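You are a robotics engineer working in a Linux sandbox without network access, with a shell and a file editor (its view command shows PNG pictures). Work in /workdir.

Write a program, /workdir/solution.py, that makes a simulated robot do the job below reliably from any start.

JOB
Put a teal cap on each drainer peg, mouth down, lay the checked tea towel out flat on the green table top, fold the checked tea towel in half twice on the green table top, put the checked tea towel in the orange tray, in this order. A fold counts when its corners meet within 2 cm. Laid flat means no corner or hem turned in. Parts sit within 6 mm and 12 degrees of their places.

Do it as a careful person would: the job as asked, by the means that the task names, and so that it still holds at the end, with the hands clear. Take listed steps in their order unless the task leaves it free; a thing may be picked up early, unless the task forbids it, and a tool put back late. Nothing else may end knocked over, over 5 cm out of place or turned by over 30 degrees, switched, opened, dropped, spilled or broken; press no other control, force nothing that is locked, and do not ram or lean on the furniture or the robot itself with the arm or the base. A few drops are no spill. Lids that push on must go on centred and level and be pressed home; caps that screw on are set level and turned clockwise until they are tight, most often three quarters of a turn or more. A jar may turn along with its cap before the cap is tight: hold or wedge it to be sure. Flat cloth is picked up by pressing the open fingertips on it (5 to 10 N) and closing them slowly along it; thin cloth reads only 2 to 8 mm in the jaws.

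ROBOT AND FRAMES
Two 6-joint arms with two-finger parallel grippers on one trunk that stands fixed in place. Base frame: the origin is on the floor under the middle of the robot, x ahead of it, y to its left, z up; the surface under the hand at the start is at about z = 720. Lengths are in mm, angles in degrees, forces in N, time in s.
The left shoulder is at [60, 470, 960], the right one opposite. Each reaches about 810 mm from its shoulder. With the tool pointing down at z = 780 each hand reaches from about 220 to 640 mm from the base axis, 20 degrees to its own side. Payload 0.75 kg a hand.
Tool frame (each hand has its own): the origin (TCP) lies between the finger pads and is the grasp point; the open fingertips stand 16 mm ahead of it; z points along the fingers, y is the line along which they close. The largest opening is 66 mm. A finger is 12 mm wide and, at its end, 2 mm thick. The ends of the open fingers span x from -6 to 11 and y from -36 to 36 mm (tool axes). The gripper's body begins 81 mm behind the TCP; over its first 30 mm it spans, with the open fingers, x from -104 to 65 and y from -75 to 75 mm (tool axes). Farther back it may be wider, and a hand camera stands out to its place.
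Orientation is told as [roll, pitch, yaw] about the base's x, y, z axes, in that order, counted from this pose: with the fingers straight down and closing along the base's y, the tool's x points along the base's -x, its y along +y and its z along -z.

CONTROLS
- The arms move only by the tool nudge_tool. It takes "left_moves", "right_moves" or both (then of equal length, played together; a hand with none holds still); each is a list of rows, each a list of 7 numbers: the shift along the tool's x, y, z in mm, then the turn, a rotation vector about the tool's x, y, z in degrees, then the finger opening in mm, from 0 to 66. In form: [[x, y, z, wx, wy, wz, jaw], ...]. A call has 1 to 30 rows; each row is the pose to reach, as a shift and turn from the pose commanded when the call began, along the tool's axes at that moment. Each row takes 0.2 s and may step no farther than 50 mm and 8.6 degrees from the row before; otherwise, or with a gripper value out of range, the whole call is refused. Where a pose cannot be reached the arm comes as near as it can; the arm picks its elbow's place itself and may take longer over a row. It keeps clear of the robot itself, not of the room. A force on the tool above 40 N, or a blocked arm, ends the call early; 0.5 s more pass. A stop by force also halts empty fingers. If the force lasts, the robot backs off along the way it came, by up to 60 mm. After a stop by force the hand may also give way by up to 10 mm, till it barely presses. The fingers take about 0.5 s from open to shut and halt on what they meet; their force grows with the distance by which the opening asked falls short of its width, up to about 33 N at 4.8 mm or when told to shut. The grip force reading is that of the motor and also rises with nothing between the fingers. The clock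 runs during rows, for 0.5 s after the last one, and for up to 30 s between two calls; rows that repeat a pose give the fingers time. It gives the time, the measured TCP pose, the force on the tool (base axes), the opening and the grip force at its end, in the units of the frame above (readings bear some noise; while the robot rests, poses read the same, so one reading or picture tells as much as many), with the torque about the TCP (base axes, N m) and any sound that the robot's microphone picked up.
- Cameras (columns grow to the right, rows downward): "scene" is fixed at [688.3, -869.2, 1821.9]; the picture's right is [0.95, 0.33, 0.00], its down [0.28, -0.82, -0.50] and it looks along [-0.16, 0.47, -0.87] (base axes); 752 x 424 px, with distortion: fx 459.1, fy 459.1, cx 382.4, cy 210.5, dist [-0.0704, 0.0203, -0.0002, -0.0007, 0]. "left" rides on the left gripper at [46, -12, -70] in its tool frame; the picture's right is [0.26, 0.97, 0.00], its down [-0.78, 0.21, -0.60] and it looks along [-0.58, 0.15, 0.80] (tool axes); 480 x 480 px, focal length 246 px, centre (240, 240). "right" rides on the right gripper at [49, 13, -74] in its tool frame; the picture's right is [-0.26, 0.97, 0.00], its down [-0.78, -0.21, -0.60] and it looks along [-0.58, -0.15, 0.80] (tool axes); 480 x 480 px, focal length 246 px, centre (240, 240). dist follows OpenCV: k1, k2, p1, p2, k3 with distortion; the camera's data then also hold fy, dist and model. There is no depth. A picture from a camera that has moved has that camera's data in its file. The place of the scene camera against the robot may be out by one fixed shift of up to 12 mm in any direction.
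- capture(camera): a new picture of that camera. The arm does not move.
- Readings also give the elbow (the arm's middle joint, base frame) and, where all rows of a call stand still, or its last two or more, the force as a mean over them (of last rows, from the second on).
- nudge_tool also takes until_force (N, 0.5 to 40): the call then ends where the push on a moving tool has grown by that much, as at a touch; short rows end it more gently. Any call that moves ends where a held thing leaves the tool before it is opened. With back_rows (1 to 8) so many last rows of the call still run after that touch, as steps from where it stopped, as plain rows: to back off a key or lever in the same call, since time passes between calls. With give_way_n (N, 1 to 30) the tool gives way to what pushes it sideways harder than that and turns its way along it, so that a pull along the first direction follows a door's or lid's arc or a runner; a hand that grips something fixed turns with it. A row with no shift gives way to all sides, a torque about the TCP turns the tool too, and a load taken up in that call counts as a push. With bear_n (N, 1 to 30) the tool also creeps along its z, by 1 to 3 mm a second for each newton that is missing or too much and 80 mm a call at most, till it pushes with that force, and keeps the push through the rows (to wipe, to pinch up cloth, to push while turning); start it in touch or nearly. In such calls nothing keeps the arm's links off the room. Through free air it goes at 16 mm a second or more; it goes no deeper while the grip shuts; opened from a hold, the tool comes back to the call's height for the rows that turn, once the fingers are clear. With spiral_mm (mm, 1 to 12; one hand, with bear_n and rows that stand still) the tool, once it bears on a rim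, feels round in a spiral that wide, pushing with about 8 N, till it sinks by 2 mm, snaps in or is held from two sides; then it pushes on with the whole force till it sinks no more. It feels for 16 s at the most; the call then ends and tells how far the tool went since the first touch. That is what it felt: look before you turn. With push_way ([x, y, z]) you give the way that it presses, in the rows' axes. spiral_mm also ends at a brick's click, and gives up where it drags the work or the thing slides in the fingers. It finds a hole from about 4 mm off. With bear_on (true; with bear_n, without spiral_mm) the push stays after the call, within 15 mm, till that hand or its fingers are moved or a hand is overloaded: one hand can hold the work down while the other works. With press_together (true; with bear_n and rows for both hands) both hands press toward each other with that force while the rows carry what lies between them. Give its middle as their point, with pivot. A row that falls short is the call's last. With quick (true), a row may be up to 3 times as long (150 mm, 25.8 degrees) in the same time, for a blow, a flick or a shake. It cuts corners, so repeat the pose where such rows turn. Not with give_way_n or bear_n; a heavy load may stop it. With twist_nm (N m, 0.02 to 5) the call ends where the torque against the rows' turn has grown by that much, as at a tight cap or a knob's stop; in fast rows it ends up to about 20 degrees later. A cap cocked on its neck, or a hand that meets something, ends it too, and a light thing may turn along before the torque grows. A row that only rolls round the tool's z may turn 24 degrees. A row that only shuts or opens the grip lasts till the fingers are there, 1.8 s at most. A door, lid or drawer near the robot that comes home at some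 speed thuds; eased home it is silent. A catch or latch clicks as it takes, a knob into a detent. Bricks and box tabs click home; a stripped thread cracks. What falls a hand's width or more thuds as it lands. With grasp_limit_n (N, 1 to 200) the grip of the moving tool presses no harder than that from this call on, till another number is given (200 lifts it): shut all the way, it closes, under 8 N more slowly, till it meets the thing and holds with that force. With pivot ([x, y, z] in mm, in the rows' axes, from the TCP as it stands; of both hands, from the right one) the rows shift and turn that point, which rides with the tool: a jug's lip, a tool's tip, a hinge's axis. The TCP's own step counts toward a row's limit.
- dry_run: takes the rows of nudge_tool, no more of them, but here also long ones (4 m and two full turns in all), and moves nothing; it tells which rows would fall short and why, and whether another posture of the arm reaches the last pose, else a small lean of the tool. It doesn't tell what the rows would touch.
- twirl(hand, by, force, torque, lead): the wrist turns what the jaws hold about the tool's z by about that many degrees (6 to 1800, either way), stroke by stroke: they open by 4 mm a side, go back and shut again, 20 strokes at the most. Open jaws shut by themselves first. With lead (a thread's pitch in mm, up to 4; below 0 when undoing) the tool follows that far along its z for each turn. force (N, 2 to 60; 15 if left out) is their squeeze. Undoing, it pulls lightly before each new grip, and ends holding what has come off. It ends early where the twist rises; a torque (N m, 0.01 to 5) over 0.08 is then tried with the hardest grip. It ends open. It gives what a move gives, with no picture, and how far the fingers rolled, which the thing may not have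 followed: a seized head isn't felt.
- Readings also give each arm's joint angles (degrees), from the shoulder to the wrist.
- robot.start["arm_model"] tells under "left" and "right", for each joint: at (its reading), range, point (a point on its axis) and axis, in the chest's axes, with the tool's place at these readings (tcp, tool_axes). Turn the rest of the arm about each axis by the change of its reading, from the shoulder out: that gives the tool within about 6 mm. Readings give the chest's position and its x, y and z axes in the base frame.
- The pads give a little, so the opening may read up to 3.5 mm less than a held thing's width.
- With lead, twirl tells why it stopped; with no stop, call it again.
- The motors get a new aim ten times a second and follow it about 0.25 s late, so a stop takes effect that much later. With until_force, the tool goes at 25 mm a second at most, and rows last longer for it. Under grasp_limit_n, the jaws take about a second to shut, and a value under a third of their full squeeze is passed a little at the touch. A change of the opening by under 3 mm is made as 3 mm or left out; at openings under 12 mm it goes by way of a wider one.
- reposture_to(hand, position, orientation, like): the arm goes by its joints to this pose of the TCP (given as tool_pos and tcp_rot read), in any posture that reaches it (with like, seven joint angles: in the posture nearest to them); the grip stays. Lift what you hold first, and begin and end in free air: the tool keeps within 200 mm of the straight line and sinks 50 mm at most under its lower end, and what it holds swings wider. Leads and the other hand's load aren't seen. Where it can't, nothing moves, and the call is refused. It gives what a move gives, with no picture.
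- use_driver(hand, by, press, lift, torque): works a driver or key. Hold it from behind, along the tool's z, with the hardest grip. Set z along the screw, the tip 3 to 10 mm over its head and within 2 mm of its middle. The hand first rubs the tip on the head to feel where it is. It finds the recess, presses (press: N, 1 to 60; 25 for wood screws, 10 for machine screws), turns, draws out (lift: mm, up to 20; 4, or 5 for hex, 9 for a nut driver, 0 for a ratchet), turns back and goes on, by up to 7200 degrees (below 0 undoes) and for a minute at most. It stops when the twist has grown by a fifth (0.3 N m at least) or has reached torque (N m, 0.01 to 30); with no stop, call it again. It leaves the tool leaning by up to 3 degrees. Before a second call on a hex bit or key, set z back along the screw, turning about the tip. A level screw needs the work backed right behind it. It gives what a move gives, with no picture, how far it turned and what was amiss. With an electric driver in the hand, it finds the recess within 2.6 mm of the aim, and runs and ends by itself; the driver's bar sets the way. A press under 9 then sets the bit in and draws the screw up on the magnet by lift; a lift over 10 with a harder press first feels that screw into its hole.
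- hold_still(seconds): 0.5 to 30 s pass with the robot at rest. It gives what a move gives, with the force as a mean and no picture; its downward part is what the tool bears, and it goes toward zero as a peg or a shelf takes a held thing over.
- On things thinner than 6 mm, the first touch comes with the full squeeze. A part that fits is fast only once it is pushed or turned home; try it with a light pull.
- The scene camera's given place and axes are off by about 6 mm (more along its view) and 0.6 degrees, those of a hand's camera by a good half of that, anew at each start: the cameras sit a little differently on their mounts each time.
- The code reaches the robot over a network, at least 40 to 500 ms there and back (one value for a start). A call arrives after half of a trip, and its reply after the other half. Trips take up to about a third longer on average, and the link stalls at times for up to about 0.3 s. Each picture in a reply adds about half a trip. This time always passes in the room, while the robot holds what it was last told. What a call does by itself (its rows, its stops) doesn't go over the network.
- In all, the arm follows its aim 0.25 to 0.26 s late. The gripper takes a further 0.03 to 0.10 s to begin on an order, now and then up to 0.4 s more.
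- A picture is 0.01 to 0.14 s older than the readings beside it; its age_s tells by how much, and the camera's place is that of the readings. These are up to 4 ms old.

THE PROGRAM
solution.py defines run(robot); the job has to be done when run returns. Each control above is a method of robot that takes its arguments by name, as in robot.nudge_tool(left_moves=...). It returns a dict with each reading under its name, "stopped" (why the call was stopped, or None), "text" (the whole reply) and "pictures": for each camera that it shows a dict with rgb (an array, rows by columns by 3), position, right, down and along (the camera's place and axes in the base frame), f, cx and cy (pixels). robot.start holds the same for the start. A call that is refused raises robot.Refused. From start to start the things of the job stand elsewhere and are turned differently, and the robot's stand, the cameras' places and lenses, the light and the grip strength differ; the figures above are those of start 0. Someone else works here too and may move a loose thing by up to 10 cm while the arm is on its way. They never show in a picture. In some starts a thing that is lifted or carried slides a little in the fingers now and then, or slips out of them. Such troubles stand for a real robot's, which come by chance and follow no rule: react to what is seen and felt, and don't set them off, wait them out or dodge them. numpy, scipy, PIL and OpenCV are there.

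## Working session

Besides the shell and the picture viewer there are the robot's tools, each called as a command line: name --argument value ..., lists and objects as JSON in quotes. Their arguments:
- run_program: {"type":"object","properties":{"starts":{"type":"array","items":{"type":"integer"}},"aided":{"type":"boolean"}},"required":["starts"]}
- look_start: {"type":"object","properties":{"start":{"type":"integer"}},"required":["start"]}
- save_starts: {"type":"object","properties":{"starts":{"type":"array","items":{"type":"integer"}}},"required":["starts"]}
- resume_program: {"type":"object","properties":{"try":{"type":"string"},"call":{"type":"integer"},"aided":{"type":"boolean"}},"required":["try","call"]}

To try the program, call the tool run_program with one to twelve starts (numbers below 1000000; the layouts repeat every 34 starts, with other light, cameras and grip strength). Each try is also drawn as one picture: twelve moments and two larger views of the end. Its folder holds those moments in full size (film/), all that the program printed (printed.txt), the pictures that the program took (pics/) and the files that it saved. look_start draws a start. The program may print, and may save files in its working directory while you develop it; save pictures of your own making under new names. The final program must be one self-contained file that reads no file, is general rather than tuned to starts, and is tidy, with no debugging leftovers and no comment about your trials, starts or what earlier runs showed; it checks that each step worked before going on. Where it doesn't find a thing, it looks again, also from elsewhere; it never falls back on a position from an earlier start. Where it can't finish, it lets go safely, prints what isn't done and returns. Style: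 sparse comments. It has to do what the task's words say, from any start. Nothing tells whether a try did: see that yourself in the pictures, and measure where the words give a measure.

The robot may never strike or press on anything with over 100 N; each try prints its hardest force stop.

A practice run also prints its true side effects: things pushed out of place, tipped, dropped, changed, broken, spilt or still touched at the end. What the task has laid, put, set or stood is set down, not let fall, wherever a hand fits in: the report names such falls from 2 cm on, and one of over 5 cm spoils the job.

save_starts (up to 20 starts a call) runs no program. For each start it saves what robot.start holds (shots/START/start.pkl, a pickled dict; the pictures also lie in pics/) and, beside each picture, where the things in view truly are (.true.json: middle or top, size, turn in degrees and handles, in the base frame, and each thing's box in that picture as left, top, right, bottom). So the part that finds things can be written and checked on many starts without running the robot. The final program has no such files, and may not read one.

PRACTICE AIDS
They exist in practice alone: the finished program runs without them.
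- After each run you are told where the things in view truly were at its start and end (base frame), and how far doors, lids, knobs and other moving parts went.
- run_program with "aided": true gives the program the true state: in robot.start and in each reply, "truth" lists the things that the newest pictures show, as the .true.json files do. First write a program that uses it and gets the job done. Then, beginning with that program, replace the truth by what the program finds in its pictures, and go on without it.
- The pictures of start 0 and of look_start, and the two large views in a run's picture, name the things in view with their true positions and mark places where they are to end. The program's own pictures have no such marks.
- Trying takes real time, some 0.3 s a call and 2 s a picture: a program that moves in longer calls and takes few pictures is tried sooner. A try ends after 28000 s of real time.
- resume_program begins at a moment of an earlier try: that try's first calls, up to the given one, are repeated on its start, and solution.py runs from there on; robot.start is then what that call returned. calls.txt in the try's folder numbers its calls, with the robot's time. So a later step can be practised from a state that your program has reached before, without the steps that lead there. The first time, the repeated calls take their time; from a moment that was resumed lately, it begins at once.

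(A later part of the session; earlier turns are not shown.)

run_program --starts '[1,2,3,4,5,6,7,8,9,10,11,15]' --aided true

```text
start 1: the program ran to its end; ended at 483 s after 254 calls; force stops 0; side effects: none; picture: runs/032_start1/film.png
truly, at the start (base frame, mm): teal bottle cap middle [285.0, -468.0, 734.0], turned -90.0 degrees; teal bottle cap middle [275.0, -409.0, 734.0], turned -40.0 degrees; teal bottle cap middle [285.0, -350.0, 734.0], turned 10.0 degrees; teal bottle cap middle [275.0, -291.0, 734.0], turned 60.0 degrees; teal bottle cap middle [285.0, -232.0, 734.0], turned 110.0 degrees; checked tea towel middle [418.0, 239.0, 720.0], its own corners [[165.0, 168.0, 673.0], [573.0, 13.0, 722.0], [690.0, 307.0, 721.0], [254.0, 462.0, 721.0]], 100% lying open; orange tray top [563.0, -350.0, 724.0], turned 0.0 degrees; cap drainer middle [370.0, -350.0, 746.0], turned 0.0 degrees; draining board middle [328.0, -350.0, 724.0], turned 0.0 degrees; orange tray middle [563.0, -350.0, 735.0], turned 0.0 degrees; folded yellow t-shirt middle [421.0, -638.0, 751.0], turned -89.0 degrees; folded yellow t-shirt middle [419.0, -635.0, 730.0], turned -91.0 degrees
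truly, at the end (base frame, mm): teal bottle cap middle [285.0, -468.0, 734.0], turned -90.0 degrees; teal bottle cap middle [275.0, -409.0, 734.0], turned -40.0 degrees; teal bottle cap middle [285.0, -350.0, 734.0], turned 10.0 degrees; teal bottle cap middle [275.0, -291.0, 734.0], turned 60.0 degrees; teal bottle cap middle [285.0, -232.0, 734.0], turned 110.0 degrees; checked tea towel middle [367.0, 151.0, 728.0], its own corners [[489.0, 213.0, 722.0], [456.0, 208.0, 755.0], [452.0, 246.0, 721.0], [478.0, 211.0, 721.0]], 26% lying open; green table top top [498.0, -150.0, 720.0], turned -90.0 degrees; orange tray top [563.0, -350.0, 724.0], turned 0.0 degrees; cap drainer middle [370.0, -350.0, 746.0], turned 0.0 degrees; draining board middle [328.0, -350.0, 724.0], turned 0.0 degrees; folded yellow t-shirt middle [421.0, -638.0, 751.0], turned -89.0 degrees; folded yellow t-shirt middle [419.0, -635.0, 730.0], turned -91.0 degrees; orange tray middle [563.0, -350.0, 735.0], turned 0.0 degrees

start 2: the program ran to its end; ended at 327 s after 199 calls; force stops 0; side effects: none; picture: runs/032_start2/film.png
truly, at the start (base frame, mm): teal bottle cap middle [285.0, -468.0, 734.0], turned -90.0 degrees; teal bottle cap middle [275.0, -409.0, 734.0], turned -40.0 degrees; teal bottle cap middle [285.0, -350.0, 734.0], turned 10.0 degrees; teal bottle cap middle [275.0, -291.0, 734.0], turned 60.0 degrees; teal bottle cap middle [285.0, -232.0, 734.0], turned 110.0 degrees; checked tea towel middle [403.0, 267.0, 720.0], its own corners [[173.0, 186.0, 658.0], [566.0, 47.0, 722.0], [672.0, 346.0, 721.0], [231.0, 474.0, 698.0]], 100% lying open; green table top top [498.0, -150.0, 720.0], turned -90.0 degrees; orange tray top [563.0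, -350.0, 724.0], turned 0.0 degrees; cap drainer middle [370.0, -350.0, 746.0], turned 0.0 degrees; draining board middle [328.0, -350.0, 724.0], turned 0.0 degrees; orange tray middle [563.0, -350.0, 735.0], turned 0.0 degrees; folded yellow t-shirt middle [421.0, -638.0, 751.0], turned -89.0 degrees; folded yellow t-shirt middle [419.0, -635.0, 730.0], turned -91.0 degrees
truly, at the end (base frame, mm): teal bottle cap middle [285.0, -468.0, 734.0], turned -90.0 degrees; teal bottle cap middle [275.0, -409.0, 734.0], turned -40.0 degrees; teal bottle cap middle [285.0, -350.0, 734.0], turned 10.0 degrees; teal bottle cap middle [275.0, -291.0, 734.0], turned 60.0 degrees; teal bottle cap middle [285.0, -232.0, 734.0], turned 110.0 degrees; checked tea towel middle [505.0, 68.0, 722.0], its own corners [[753.0, 96.0, 721.0], [312.0, 181.0, 723.0], [290.0, 183.0, 721.0], [740.0, 99.0, 721.0]], 53% lying open; green table top top [498.0, -150.0, 720.0], turned -90.0 degrees; orange tray top [563.0, -350.0, 724.0], turned 0.0 degrees; draining board middle [328.0, -350.0, 724.0], turned 0.0 degrees; cap drainer middle [370.0, -350.0, 746.0], turned 0.0 degrees; orange tray middle [563.0, -350.0, 735.0], turned 0.0 degrees

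start 3: the program ran to its end; ended at 426 s after 227 calls; force stops 0; side effects: tea towel is still touched; picture: runs/032_start3/film.png
truly, at the start (base frame, mm): teal bottle cap middle [285.0, -468.0, 734.0], turned -90.0 degrees; teal bottle cap middle [275.0, -409.0, 734.0], turned -40.0 degrees; teal bottle cap middle [285.0, -350.0, 734.0], turned 10.0 degrees; teal bottle cap middle [275.0, -291.0, 734.0], turned 60.0 degrees; teal bottle cap middle [285.0, -232.0, 734.0], turned 110.0 degrees; checked tea towel middle [449.0, 200.0, 721.0], its own corners [[204.0, 46.0, 721.0], [667.0, 34.0, 722.0], [687.0, 349.0, 721.0], [224.0, 362.0, 721.0]], 100% lying open; green table top top [498.0, -150.0, 720.0], turned -90.0 degrees; orange tray top [563.0, -350.0, 724.0], turned 0.0 degrees; cap drainer middle [370.0, -350.0, 746.0], turned 0.0 degrees; draining board middle [328.0, -350.0, 724.0], turned 0.0 degrees; orange tray middle [563.0, -350.0, 735.0], turned 0.0 degrees; folded yellow t-shirt middle [421.0, -638.0, 751.0], turned -89.0 degrees; folded yellow t-shirt middle [419.0, -635.0, 730.0], turned -91.0 degrees
truly, at the end (base frame, mm): teal bottle cap middle [285.0, -468.0, 734.0], turned -90.0 degrees; teal bottle cap middle [275.0, -409.0, 734.0], turned -40.0 degrees; teal bottle cap middle [285.0, -350.0, 734.0], turned 10.0 degrees; teal bottle cap middle [275.0, -291.0, 734.0], turned 60.0 degrees; teal bottle cap middle [285.0, -232.0, 734.0], turned 110.0 degrees; checked tea towel middle [293.0, 79.0, 785.0], its own corners [[478.0, 146.0, 721.0], [219.0, 138.0, 916.0], [200.0, 146.0, 914.0], [466.0, 146.0, 721.0]], 30% lying open; green table top top [498.0, -150.0, 720.0], turned -90.0 degrees; orange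 tray top [563.0, -350.0, 724.0], turned 0.0 degrees; draining board middle [328.0, -350.0, 724.0], turned 0.0 degrees; cap drainer middle [370.0, -350.0, 746.0], turned 0.0 degrees

start 4: the program ran to its end; ended at 376 s after 187 calls; force stops 0; side effects: none; picture: runs/032_start4/film.png
truly, at the start (base frame, mm): teal bottle cap middle [285.0, -468.0, 734.0], turned -90.0 degrees; teal bottle cap middle [275.0, -409.0, 734.0], turned -40.0 degrees; teal bottle cap middle [285.0, -350.0, 734.0], turned 10.0 degrees; teal bottle cap middle [275.0, -291.0, 734.0], turned 60.0 degrees; teal bottle cap middle [285.0, -232.0, 734.0], turned 110.0 degrees; checked tea towel middle [380.0, 229.0, 718.0], its own corners [[182.0, 112.0, 643.0], [569.0, 32.0, 722.0], [635.0, 342.0, 721.0], [182.0, 421.0, 712.0]], 97% lying open; green table top top [498.0, -150.0, 720.0], turned -90.0 degrees; orange tray top [563.0, -350.0, 724.0], turned 0.0 degrees; cap drainer middle [370.0, -350.0, 746.0], turned 0.0 degrees; draining board middle [328.0, -350.0, 724.0], turned 0.0 degrees; orange tray middle [563.0, -350.0, 735.0], turned 0.0 degrees; folded yellow t-shirt middle [421.0, -638.0, 751.0], turned -89.0 degrees; folded yellow t-shirt middle [419.0, -635.0, 730.0], turned -91.0 degrees
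truly, at the end (base frame, mm): teal bottle cap middle [285.0, -468.0, 734.0], turned -90.0 degrees; teal bottle cap middle [275.0, -409.0, 734.0], turned -40.0 degrees; teal bottle cap middle [285.0, -350.0, 734.0], turned 10.0 degrees; teal bottle cap middle [275.0, -291.0, 734.0], turned 60.0 degrees; teal bottle cap middle [285.0, -232.0, 734.0], turned 110.0 degrees; checked tea towel middle [488.0, 27.0, 722.0], its own corners [[277.0, -91.0, 721.0], [713.0, -13.0, 723.0], [726.0, -11.0, 721.0], [270.0, -75.0, 721.0]], 51% lying open; green table top top [498.0, -150.0, 720.0], turned -90.0 degrees; orange tray top [563.0, -350.0, 724.0], turned 0.0 degrees; cap drainer middle [370.0, -350.0, 746.0], turned 0.0 degrees; draining board middle [328.0, -350.0, 724.0], turned 0.0 degrees; orange tray middle [563.0, -350.0, 735.0], turned 0.0 degrees

start 5: the program ran to its end; ended at 448 s after 215 calls; force stops 0; side effects: none; picture: runs/032_start5/film.png
truly, at the start (base frame, mm): teal bottle cap middle [335.0, -518.0, 734.0], turned -90.0 degrees; teal bottle cap middle [325.0, -459.0, 734.0], turned -40.0 degrees; teal bottle cap middle [335.0, -400.0, 734.0], turned 10.0 degrees; teal bottle cap middle [325.0, -341.0, 734.0], turned 60.0 degrees; teal bottle cap middle [335.0, -282.0, 734.0], turned 110.0 degrees; checked tea towel middle [502.0, 169.0, 721.0], its own corners [[249.0, 29.0, 721.0], [710.0, -9.0, 722.0], [748.0, 305.0, 721.0], [286.0, 343.0, 721.0]], 100% lying open; green table top top [548.0, -200.0, 720.0], turned -90.0 degrees; orange tray top [613.0, -400.0, 724.0], turned 0.0 degrees; cap drainer middle [420.0, -400.0, 746.0], turned 0.0 degrees; draining board middle [378.0, -400.0, 724.0], turned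 0.0 degrees; folded yellow t-shirt middle [471.0, -688.0, 751.0], turned -89.0 degrees; folded yellow t-shirt middle [469.0, -685.0, 730.0], turned -91.0 degrees; orange tray middle [613.0, -400.0, 735.0], turned 0.0 degrees
truly, at the end (base frame, mm): teal bottle cap middle [335.0, -518.0, 734.0], turned -90.0 degrees; teal bottle cap middle [325.0, -459.0, 734.0], turned -40.0 degrees; teal bottle cap middle [335.0, -400.0, 734.0], turned 10.0 degrees; teal bottle cap middle [325.0, -341.0, 734.0], turned 60.0 degrees; teal bottle cap middle [335.0, -282.0, 734.0], turned 110.0 degrees; checked tea towel middle [502.0, -22.0, 722.0], its own corners [[298.0, -147.0, 721.0], [724.0, -67.0, 723.0], [735.0, -64.0, 721.0], [285.0, -118.0, 721.0]], 51% lying open; green table top top [548.0, -200.0, 720.0], turned -90.0 degrees; orange tray top [613.0, -400.0, 724.0], turned 0.0 degrees; draining board middle [378.0, -400.0, 724.0], turned 0.0 degrees; cap drainer middle [420.0, -400.0, 746.0], turned 0.0 degrees; orange tray middle [613.0, -400.0, 735.0], turned 0.0 degrees

start 6: the program ran to its end; ended at 428 s after 242 calls; force stops 0; side effects: none; picture: runs/032_start6/film.png
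truly, at the start (base frame, mm): teal bottle cap middle [335.0, -518.0, 734.0], turned -90.0 degrees; teal bottle cap middle [325.0, -459.0, 734.0], turned -40.0 degrees; teal bottle cap middle [335.0, -400.0, 734.0], turned 10.0 degrees; teal bottle cap middle [325.0, -341.0, 734.0], turned 60.0 degrees; teal bottle cap middle [335.0, -282.0, 734.0], turned 110.0 degrees; checked tea towel middle [449.0, 215.0, 719.0], its own corners [[224.0, 144.0, 651.0], [604.0, -11.0, 722.0], [721.0, 284.0, 721.0], [285.0, 425.0, 694.0]], 100% lying open; orange tray top [613.0, -400.0, 724.0], turned 0.0 degrees; cap drainer middle [420.0, -400.0, 746.0], turned 0.0 degrees; draining board middle [378.0, -400.0, 724.0], turned 0.0 degrees; folded yellow t-shirt middle [471.0, -688.0, 751.0], turned -89.0 degrees; folded yellow t-shirt middle [469.0, -685.0, 730.0], turned -91.0 degrees; orange tray middle [613.0, -400.0, 735.0], turned 0.0 degrees
truly, at the end (base frame, mm): teal bottle cap middle [335.0, -518.0, 734.0], turned -90.0 degrees; teal bottle cap middle [325.0, -459.0, 734.0], turned -40.0 degrees; teal bottle cap middle [335.0, -400.0, 734.0], turned 10.0 degrees; teal bottle cap middle [325.0, -341.0, 734.0], turned 60.0 degrees; teal bottle cap middle [335.0, -282.0, 734.0], turned 110.0 degrees; checked tea towel middle [496.0, 13.0, 722.0], its own corners [[740.0, 60.0, 721.0], [294.0, 110.0, 725.0], [274.0, 113.0, 721.0], [728.0, 61.0, 721.0]], 52% lying open; green table top top [548.0, -200.0, 720.0], turned -90.0 degrees; orange tray top [613.0, -400.0, 724.0], turned 0.0 degrees; draining board middle [378.0, -400.0, 724.0], turned 0.0 degrees; cap drainer middle [420.0, -400.0, 746.0], turned 0.0 degrees; orange tray middle [613.0, -400.0, 735.0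], turned 0.0 degrees

start 7: the program ran to its end; ended at 368 s after 202 calls; force stops 0; side effects: none; picture: runs/032_start7/film.png
truly, at the start (base frame, mm): teal bottle cap middle [285.0, -468.0, 734.0], turned -90.0 degrees; teal bottle cap middle [275.0, -409.0, 734.0], turned -40.0 degrees; teal bottle cap middle [285.0, -350.0, 734.0], turned 10.0 degrees; teal bottle cap middle [275.0, -291.0, 734.0], turned 60.0 degrees; teal bottle cap middle [285.0, -232.0, 734.0], turned 110.0 degrees; checked tea towel middle [381.0, 223.0, 718.0], its own corners [[182.0, 94.0, 650.0], [579.0, 36.0, 722.0], [630.0, 348.0, 721.0], [179.0, 406.0, 704.0]], 98% lying open; green table top top [498.0, -150.0, 720.0], turned -90.0 degrees; orange tray top [563.0, -350.0, 724.0], turned 0.0 degrees; cap drainer middle [370.0, -350.0, 746.0], turned 0.0 degrees; draining board middle [328.0, -350.0, 724.0], turned 0.0 degrees; folded yellow t-shirt middle [421.0, -638.0, 751.0], turned -89.0 degrees; orange tray middle [563.0, -350.0, 735.0], turned 0.0 degrees; folded yellow t-shirt middle [419.0, -635.0, 730.0], turned -91.0 degrees
truly, at the end (base frame, mm): teal bottle cap middle [285.0, -468.0, 734.0], turned -90.0 degrees; teal bottle cap middle [275.0, -409.0, 734.0], turned -40.0 degrees; teal bottle cap middle [285.0, -350.0, 734.0], turned 10.0 degrees; teal bottle cap middle [275.0, -291.0, 734.0], turned 60.0 degrees; teal bottle cap middle [285.0, -232.0, 734.0], turned 110.0 degrees; checked tea towel middle [518.0, 27.0, 722.0], its own corners [[308.0, -96.0, 721.0], [744.0, -4.0, 723.0], [757.0, -2.0, 721.0], [312.0, -91.0, 721.0]], 52% lying open; green table top top [498.0, -150.0, 720.0], turned -90.0 degrees; orange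 tray top [563.0, -350.0, 724.0], turned 0.0 degrees; cap drainer middle [370.0, -350.0, 746.0], turned 0.0 degrees; draining board middle [328.0, -350.0, 724.0], turned 0.0 degrees; orange tray middle [563.0, -350.0, 735.0], turned 0.0 degrees

start 8: the program ran to its end; ended at 367 s after 188 calls; force stops 0; side effects: none; picture: runs/032_start8/film.png
truly, at the start (base frame, mm): teal bottle cap middle [285.0, -468.0, 734.0], turned -90.0 degrees; teal bottle cap middle [275.0, -409.0, 734.0], turned -40.0 degrees; teal bottle cap middle [285.0, -350.0, 734.0], turned 10.0 degrees; teal bottle cap middle [275.0, -291.0, 734.0], turned 60.0 degrees; teal bottle cap middle [285.0, -232.0, 734.0], turned 110.0 degrees; checked tea towel middle [459.0, 216.0, 721.0], its own corners [[205.0, 77.0, 721.0], [666.0, 37.0, 722.0], [705.0, 351.0, 721.0], [244.0, 391.0, 721.0]], 100% lying open; green table top top [498.0, -150.0, 720.0], turned -90.0 degrees; orange tray top [563.0, -350.0, 724.0], turned 0.0 degrees; cap drainer middle [370.0, -350.0, 746.0], turned 0.0 degrees; draining board middle [328.0, -350.0, 724.0], turned 0.0 degrees; orange tray middle [563.0, -350.0, 735.0], turned 0.0 degrees; folded yellow t-shirt middle [421.0, -638.0, 751.0], turned -89.0 degrees; folded yellow t-shirt middle [419.0, -635.0, 730.0], turned -91.0 degrees
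truly, at the end (base frame, mm): teal bottle cap middle [285.0, -468.0, 734.0], turned -90.0 degrees; teal bottle cap middle [275.0, -409.0, 734.0], turned -40.0 degrees; teal bottle cap middle [285.0, -350.0, 734.0], turned 10.0 degrees; teal bottle cap middle [275.0, -291.0, 734.0], turned 60.0 degrees; teal bottle cap middle [285.0, -232.0, 734.0], turned 110.0 degrees; checked tea towel middle [493.0, 51.0, 722.0], its own corners [[735.0, 107.0, 722.0], [282.0, 143.0, 724.0], [272.0, 139.0, 721.0], [726.0, 104.0, 721.0]], 52% lying open; green table top top [498.0, -150.0, 720.0], turned -90.0 degrees; orange tray top [563.0, -350.0, 724.0], turned 0.0 degrees; draining board middle [328.0, -350.0, 724.0], turned 0.0 degrees; cap drainer middle [370.0, -350.0, 746.0], turned 0.0 degrees; orange tray middle [563.0, -350.0, 735.0], turned 0.0 degrees

start 9: the program ran to its end; ended at 322 s after 186 calls; force stops 0; side effects: none; picture: runs/032_start9/film.png
truly, at the start (base frame, mm): teal bottle cap middle [285.0, -468.0, 734.0], turned -90.0 degrees; teal bottle cap middle [275.0, -409.0, 734.0], turned -40.0 degrees; teal bottle cap middle [285.0, -350.0, 734.0], turned 10.0 degrees; teal bottle cap middle [275.0, -291.0, 734.0], turned 60.0 degrees; teal bottle cap middle [285.0, -232.0, 734.0], turned 110.0 degrees; checked tea towel middle [445.0, 199.0, 721.0], its own corners [[191.0, 60.0, 721.0], [652.0, 20.0, 722.0], [691.0, 334.0, 721.0], [230.0, 374.0, 721.0]], 100% lying open; green table top top [498.0, -150.0, 720.0], turned -90.0 degrees; orange tray top [563.0, -350.0, 724.0], turned 0.0 degrees; cap drainer middle [370.0, -350.0, 746.0], turned 0.0 degrees; draining board middle [328.0, -350.0, 724.0], turned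 0.0 degrees; orange tray middle [563.0, -350.0, 735.0], turned 0.0 degrees; folded yellow t-shirt middle [421.0, -638.0, 751.0], turned -89.0 degrees; folded yellow t-shirt middle [419.0, -635.0, 730.0], turned -91.0 degrees
truly, at the end (base frame, mm): teal bottle cap middle [285.0, -468.0, 734.0], turned -90.0 degrees; teal bottle cap middle [275.0, -409.0, 734.0], turned -40.0 degrees; teal bottle cap middle [285.0, -350.0, 734.0], turned 10.0 degrees; teal bottle cap middle [275.0, -291.0, 734.0], turned 60.0 degrees; teal bottle cap middle [285.0, -232.0, 734.0], turned 110.0 degrees; checked tea towel middle [504.0, 65.0, 722.0], its own corners [[749.0, 95.0, 722.0], [306.0, 179.0, 723.0], [293.0, 182.0, 721.0], [739.0, 95.0, 721.0]], 53% lying open; green table top top [498.0, -150.0, 720.0], turned -90.0 degrees; orange tray top [563.0, -350.0, 724.0], turned 0.0 degrees; draining board middle [328.0, -350.0, 724.0], turned 0.0 degrees; cap drainer middle [370.0, -350.0, 746.0], turned 0.0 degrees; orange tray middle [563.0, -350.0, 735.0], turned 0.0 degrees

start 10: the program ran to its end; ended at 326 s after 198 calls; force stops 0; side effects: none; picture: runs/032_start10/film.png
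truly, at the start (base frame, mm): teal bottle cap middle [335.0, -518.0, 734.0], turned -90.0 degrees; teal bottle cap middle [325.0, -459.0, 734.0], turned -40.0 degrees; teal bottle cap middle [335.0, -400.0, 734.0], turned 10.0 degrees; teal bottle cap middle [325.0, -341.0, 734.0], turned 60.0 degrees; teal bottle cap middle [335.0, -282.0, 734.0], turned 110.0 degrees; checked tea towel middle [441.0, 204.0, 719.0], its own corners [[227.0, 19.0, 700.0], [678.0, 68.0, 722.0], [656.0, 384.0, 721.0], [234.0, 333.0, 673.0]], 100% lying open; green table top top [548.0, -200.0, 720.0], turned -90.0 degrees; orange tray top [613.0, -400.0, 724.0], turned 0.0 degrees; cap drainer middle [420.0, -400.0, 746.0], turned 0.0 degrees; draining board middle [378.0, -400.0, 724.0], turned 0.0 degrees; folded yellow t-shirt middle [471.0, -688.0, 751.0], turned -89.0 degrees; orange tray middle [613.0, -400.0, 735.0], turned 0.0 degrees; folded yellow t-shirt middle [469.0, -685.0, 730.0], turned -91.0 degrees
truly, at the end (base frame, mm): teal bottle cap middle [335.0, -518.0, 734.0], turned -90.0 degrees; teal bottle cap middle [325.0, -459.0, 734.0], turned -40.0 degrees; teal bottle cap middle [335.0, -400.0, 734.0], turned 10.0 degrees; teal bottle cap middle [325.0, -341.0, 734.0], turned 60.0 degrees; teal bottle cap middle [335.0, -282.0, 734.0], turned 110.0 degrees; checked tea towel middle [401.0, 61.0, 727.0], its own corners [[544.0, 125.0, 721.0], [505.0, 98.0, 768.0], [229.0, 50.0, 700.0], [580.0, 84.0, 721.0]], 37% lying open; green table top top [548.0, -200.0, 720.0], turned -90.0 degrees; orange tray top [613.0, -400.0, 724.0], turned 0.0 degrees; draining board middle [378.0, -400.0, 724.0], turned 0.0 degrees; cap drainer middle [420.0, -400.0, 746.0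], turned 0.0 degrees; orange tray middle [613.0, -400.0, 735.0], turned 0.0 degrees; folded yellow t-shirt middle [471.0, -688.0, 751.0], turned -89.0 degrees; folded yellow t-shirt middle [469.0, -685.0, 730.0], turned -91.0 degrees

start 11: the program ran to its end; ended at 420 s after 205 calls; force stops 0; side effects: none; picture: runs/032_start11/film.png
truly, at the start (base frame, mm): teal bottle cap middle [335.0, -518.0, 734.0], turned -90.0 degrees; teal bottle cap middle [325.0, -459.0, 734.0], turned -40.0 degrees; teal bottle cap middle [335.0, -400.0, 734.0], turned 10.0 degrees; teal bottle cap middle [325.0, -341.0, 734.0], turned 60.0 degrees; teal bottle cap middle [335.0, -282.0, 734.0], turned 110.0 degrees; checked tea towel middle [497.0, 168.0, 721.0], its own corners [[245.0, 26.0, 721.0], [706.0, -8.0, 722.0], [741.0, 306.0, 721.0], [280.0, 340.0, 721.0]], 100% lying open; green table top top [548.0, -200.0, 720.0], turned -90.0 degrees; orange tray top [613.0, -400.0, 724.0], turned 0.0 degrees; draining board middle [378.0, -400.0, 724.0], turned 0.0 degrees; cap drainer middle [420.0, -400.0, 746.0], turned 0.0 degrees; folded yellow t-shirt middle [471.0, -688.0, 751.0], turned -89.0 degrees
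truly, at the end (base frame, mm): teal bottle cap middle [335.0, -518.0, 734.0], turned -90.0 degrees; teal bottle cap middle [325.0, -459.0, 734.0], turned -40.0 degrees; teal bottle cap middle [335.0, -400.0, 734.0], turned 10.0 degrees; teal bottle cap middle [325.0, -341.0, 734.0], turned 60.0 degrees; teal bottle cap middle [335.0, -282.0, 734.0], turned 110.0 degrees; checked tea towel middle [489.0, 23.0, 722.0], its own corners [[733.0, 66.0, 722.0], [286.0, 129.0, 724.0], [274.0, 133.0, 721.0], [728.0, 55.0, 721.0]], 52% lying open; green table top top [548.0, -200.0, 720.0], turned -90.0 degrees; orange tray top [613.0, -400.0, 724.0], turned 0.0 degrees; draining board middle [378.0, -400.0, 724.0], turned 0.0 degrees; cap drainer middle [420.0, -400.0, 746.0], turned 0.0 degrees

start 15: the program ran to its end; ended at 416 s after 214 calls; force stops 0; side effects: none; picture: runs/032_start15/film.png
truly, at the start (base frame, mm): teal bottle cap middle [285.0, -468.0, 734.0], turned -90.0 degrees; teal bottle cap middle [275.0, -409.0, 734.0], turned -40.0 degrees; teal bottle cap middle [285.0, -350.0, 734.0], turned 10.0 degrees; teal bottle cap middle [275.0, -291.0, 734.0], turned 60.0 degrees; teal bottle cap middle [285.0, -232.0, 734.0], turned 110.0 degrees; checked tea towel middle [468.0, 193.0, 721.0], its own corners [[240.0, 15.0, 721.0], [701.0, 50.0, 722.0], [689.0, 366.0, 721.0], [228.0, 331.0, 721.0]], 100% lying open; green table top top [498.0, -150.0, 720.0], turned -90.0 degrees; orange tray top [563.0, -350.0, 724.0], turned 0.0 degrees; cap drainer middle [370.0, -350.0, 746.0], turned 0.0 degrees; draining board middle [328.0, -350.0, 724.0], turned 0.0 degrees; folded yellow t-shirt middle [421.0, -638.0, 751.0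], turned -89.0 degrees; folded yellow t-shirt middle [419.0, -635.0, 730.0], turned -91.0 degrees; orange tray middle [563.0, -350.0, 735.0], turned 0.0 degrees
truly, at the end (base frame, mm): teal bottle cap middle [285.0, -468.0, 734.0], turned -90.0 degrees; teal bottle cap middle [275.0, -409.0, 734.0], turned -40.0 degrees; teal bottle cap middle [285.0, -350.0, 734.0], turned 10.0 degrees; teal bottle cap middle [275.0, -291.0, 734.0], turned 60.0 degrees; teal bottle cap middle [285.0, -232.0, 734.0], turned 110.0 degrees; checked tea towel middle [494.0, 59.0, 722.0], its own corners [[736.0, 112.0, 722.0], [286.0, 152.0, 725.0], [268.0, 154.0, 721.0], [727.0, 110.0, 721.0]], 53% lying open; green table top top [498.0, -150.0, 720.0], turned -90.0 degrees; orange tray top [563.0, -350.0, 724.0], turned 0.0 degrees; draining board middle [328.0, -350.0, 724.0], turned 0.0 degrees; cap drainer middle [370.0, -350.0, 746.0], turned 0.0 degrees; orange tray middle [563.0, -350.0, 735.0], turned 0.0 degrees
```

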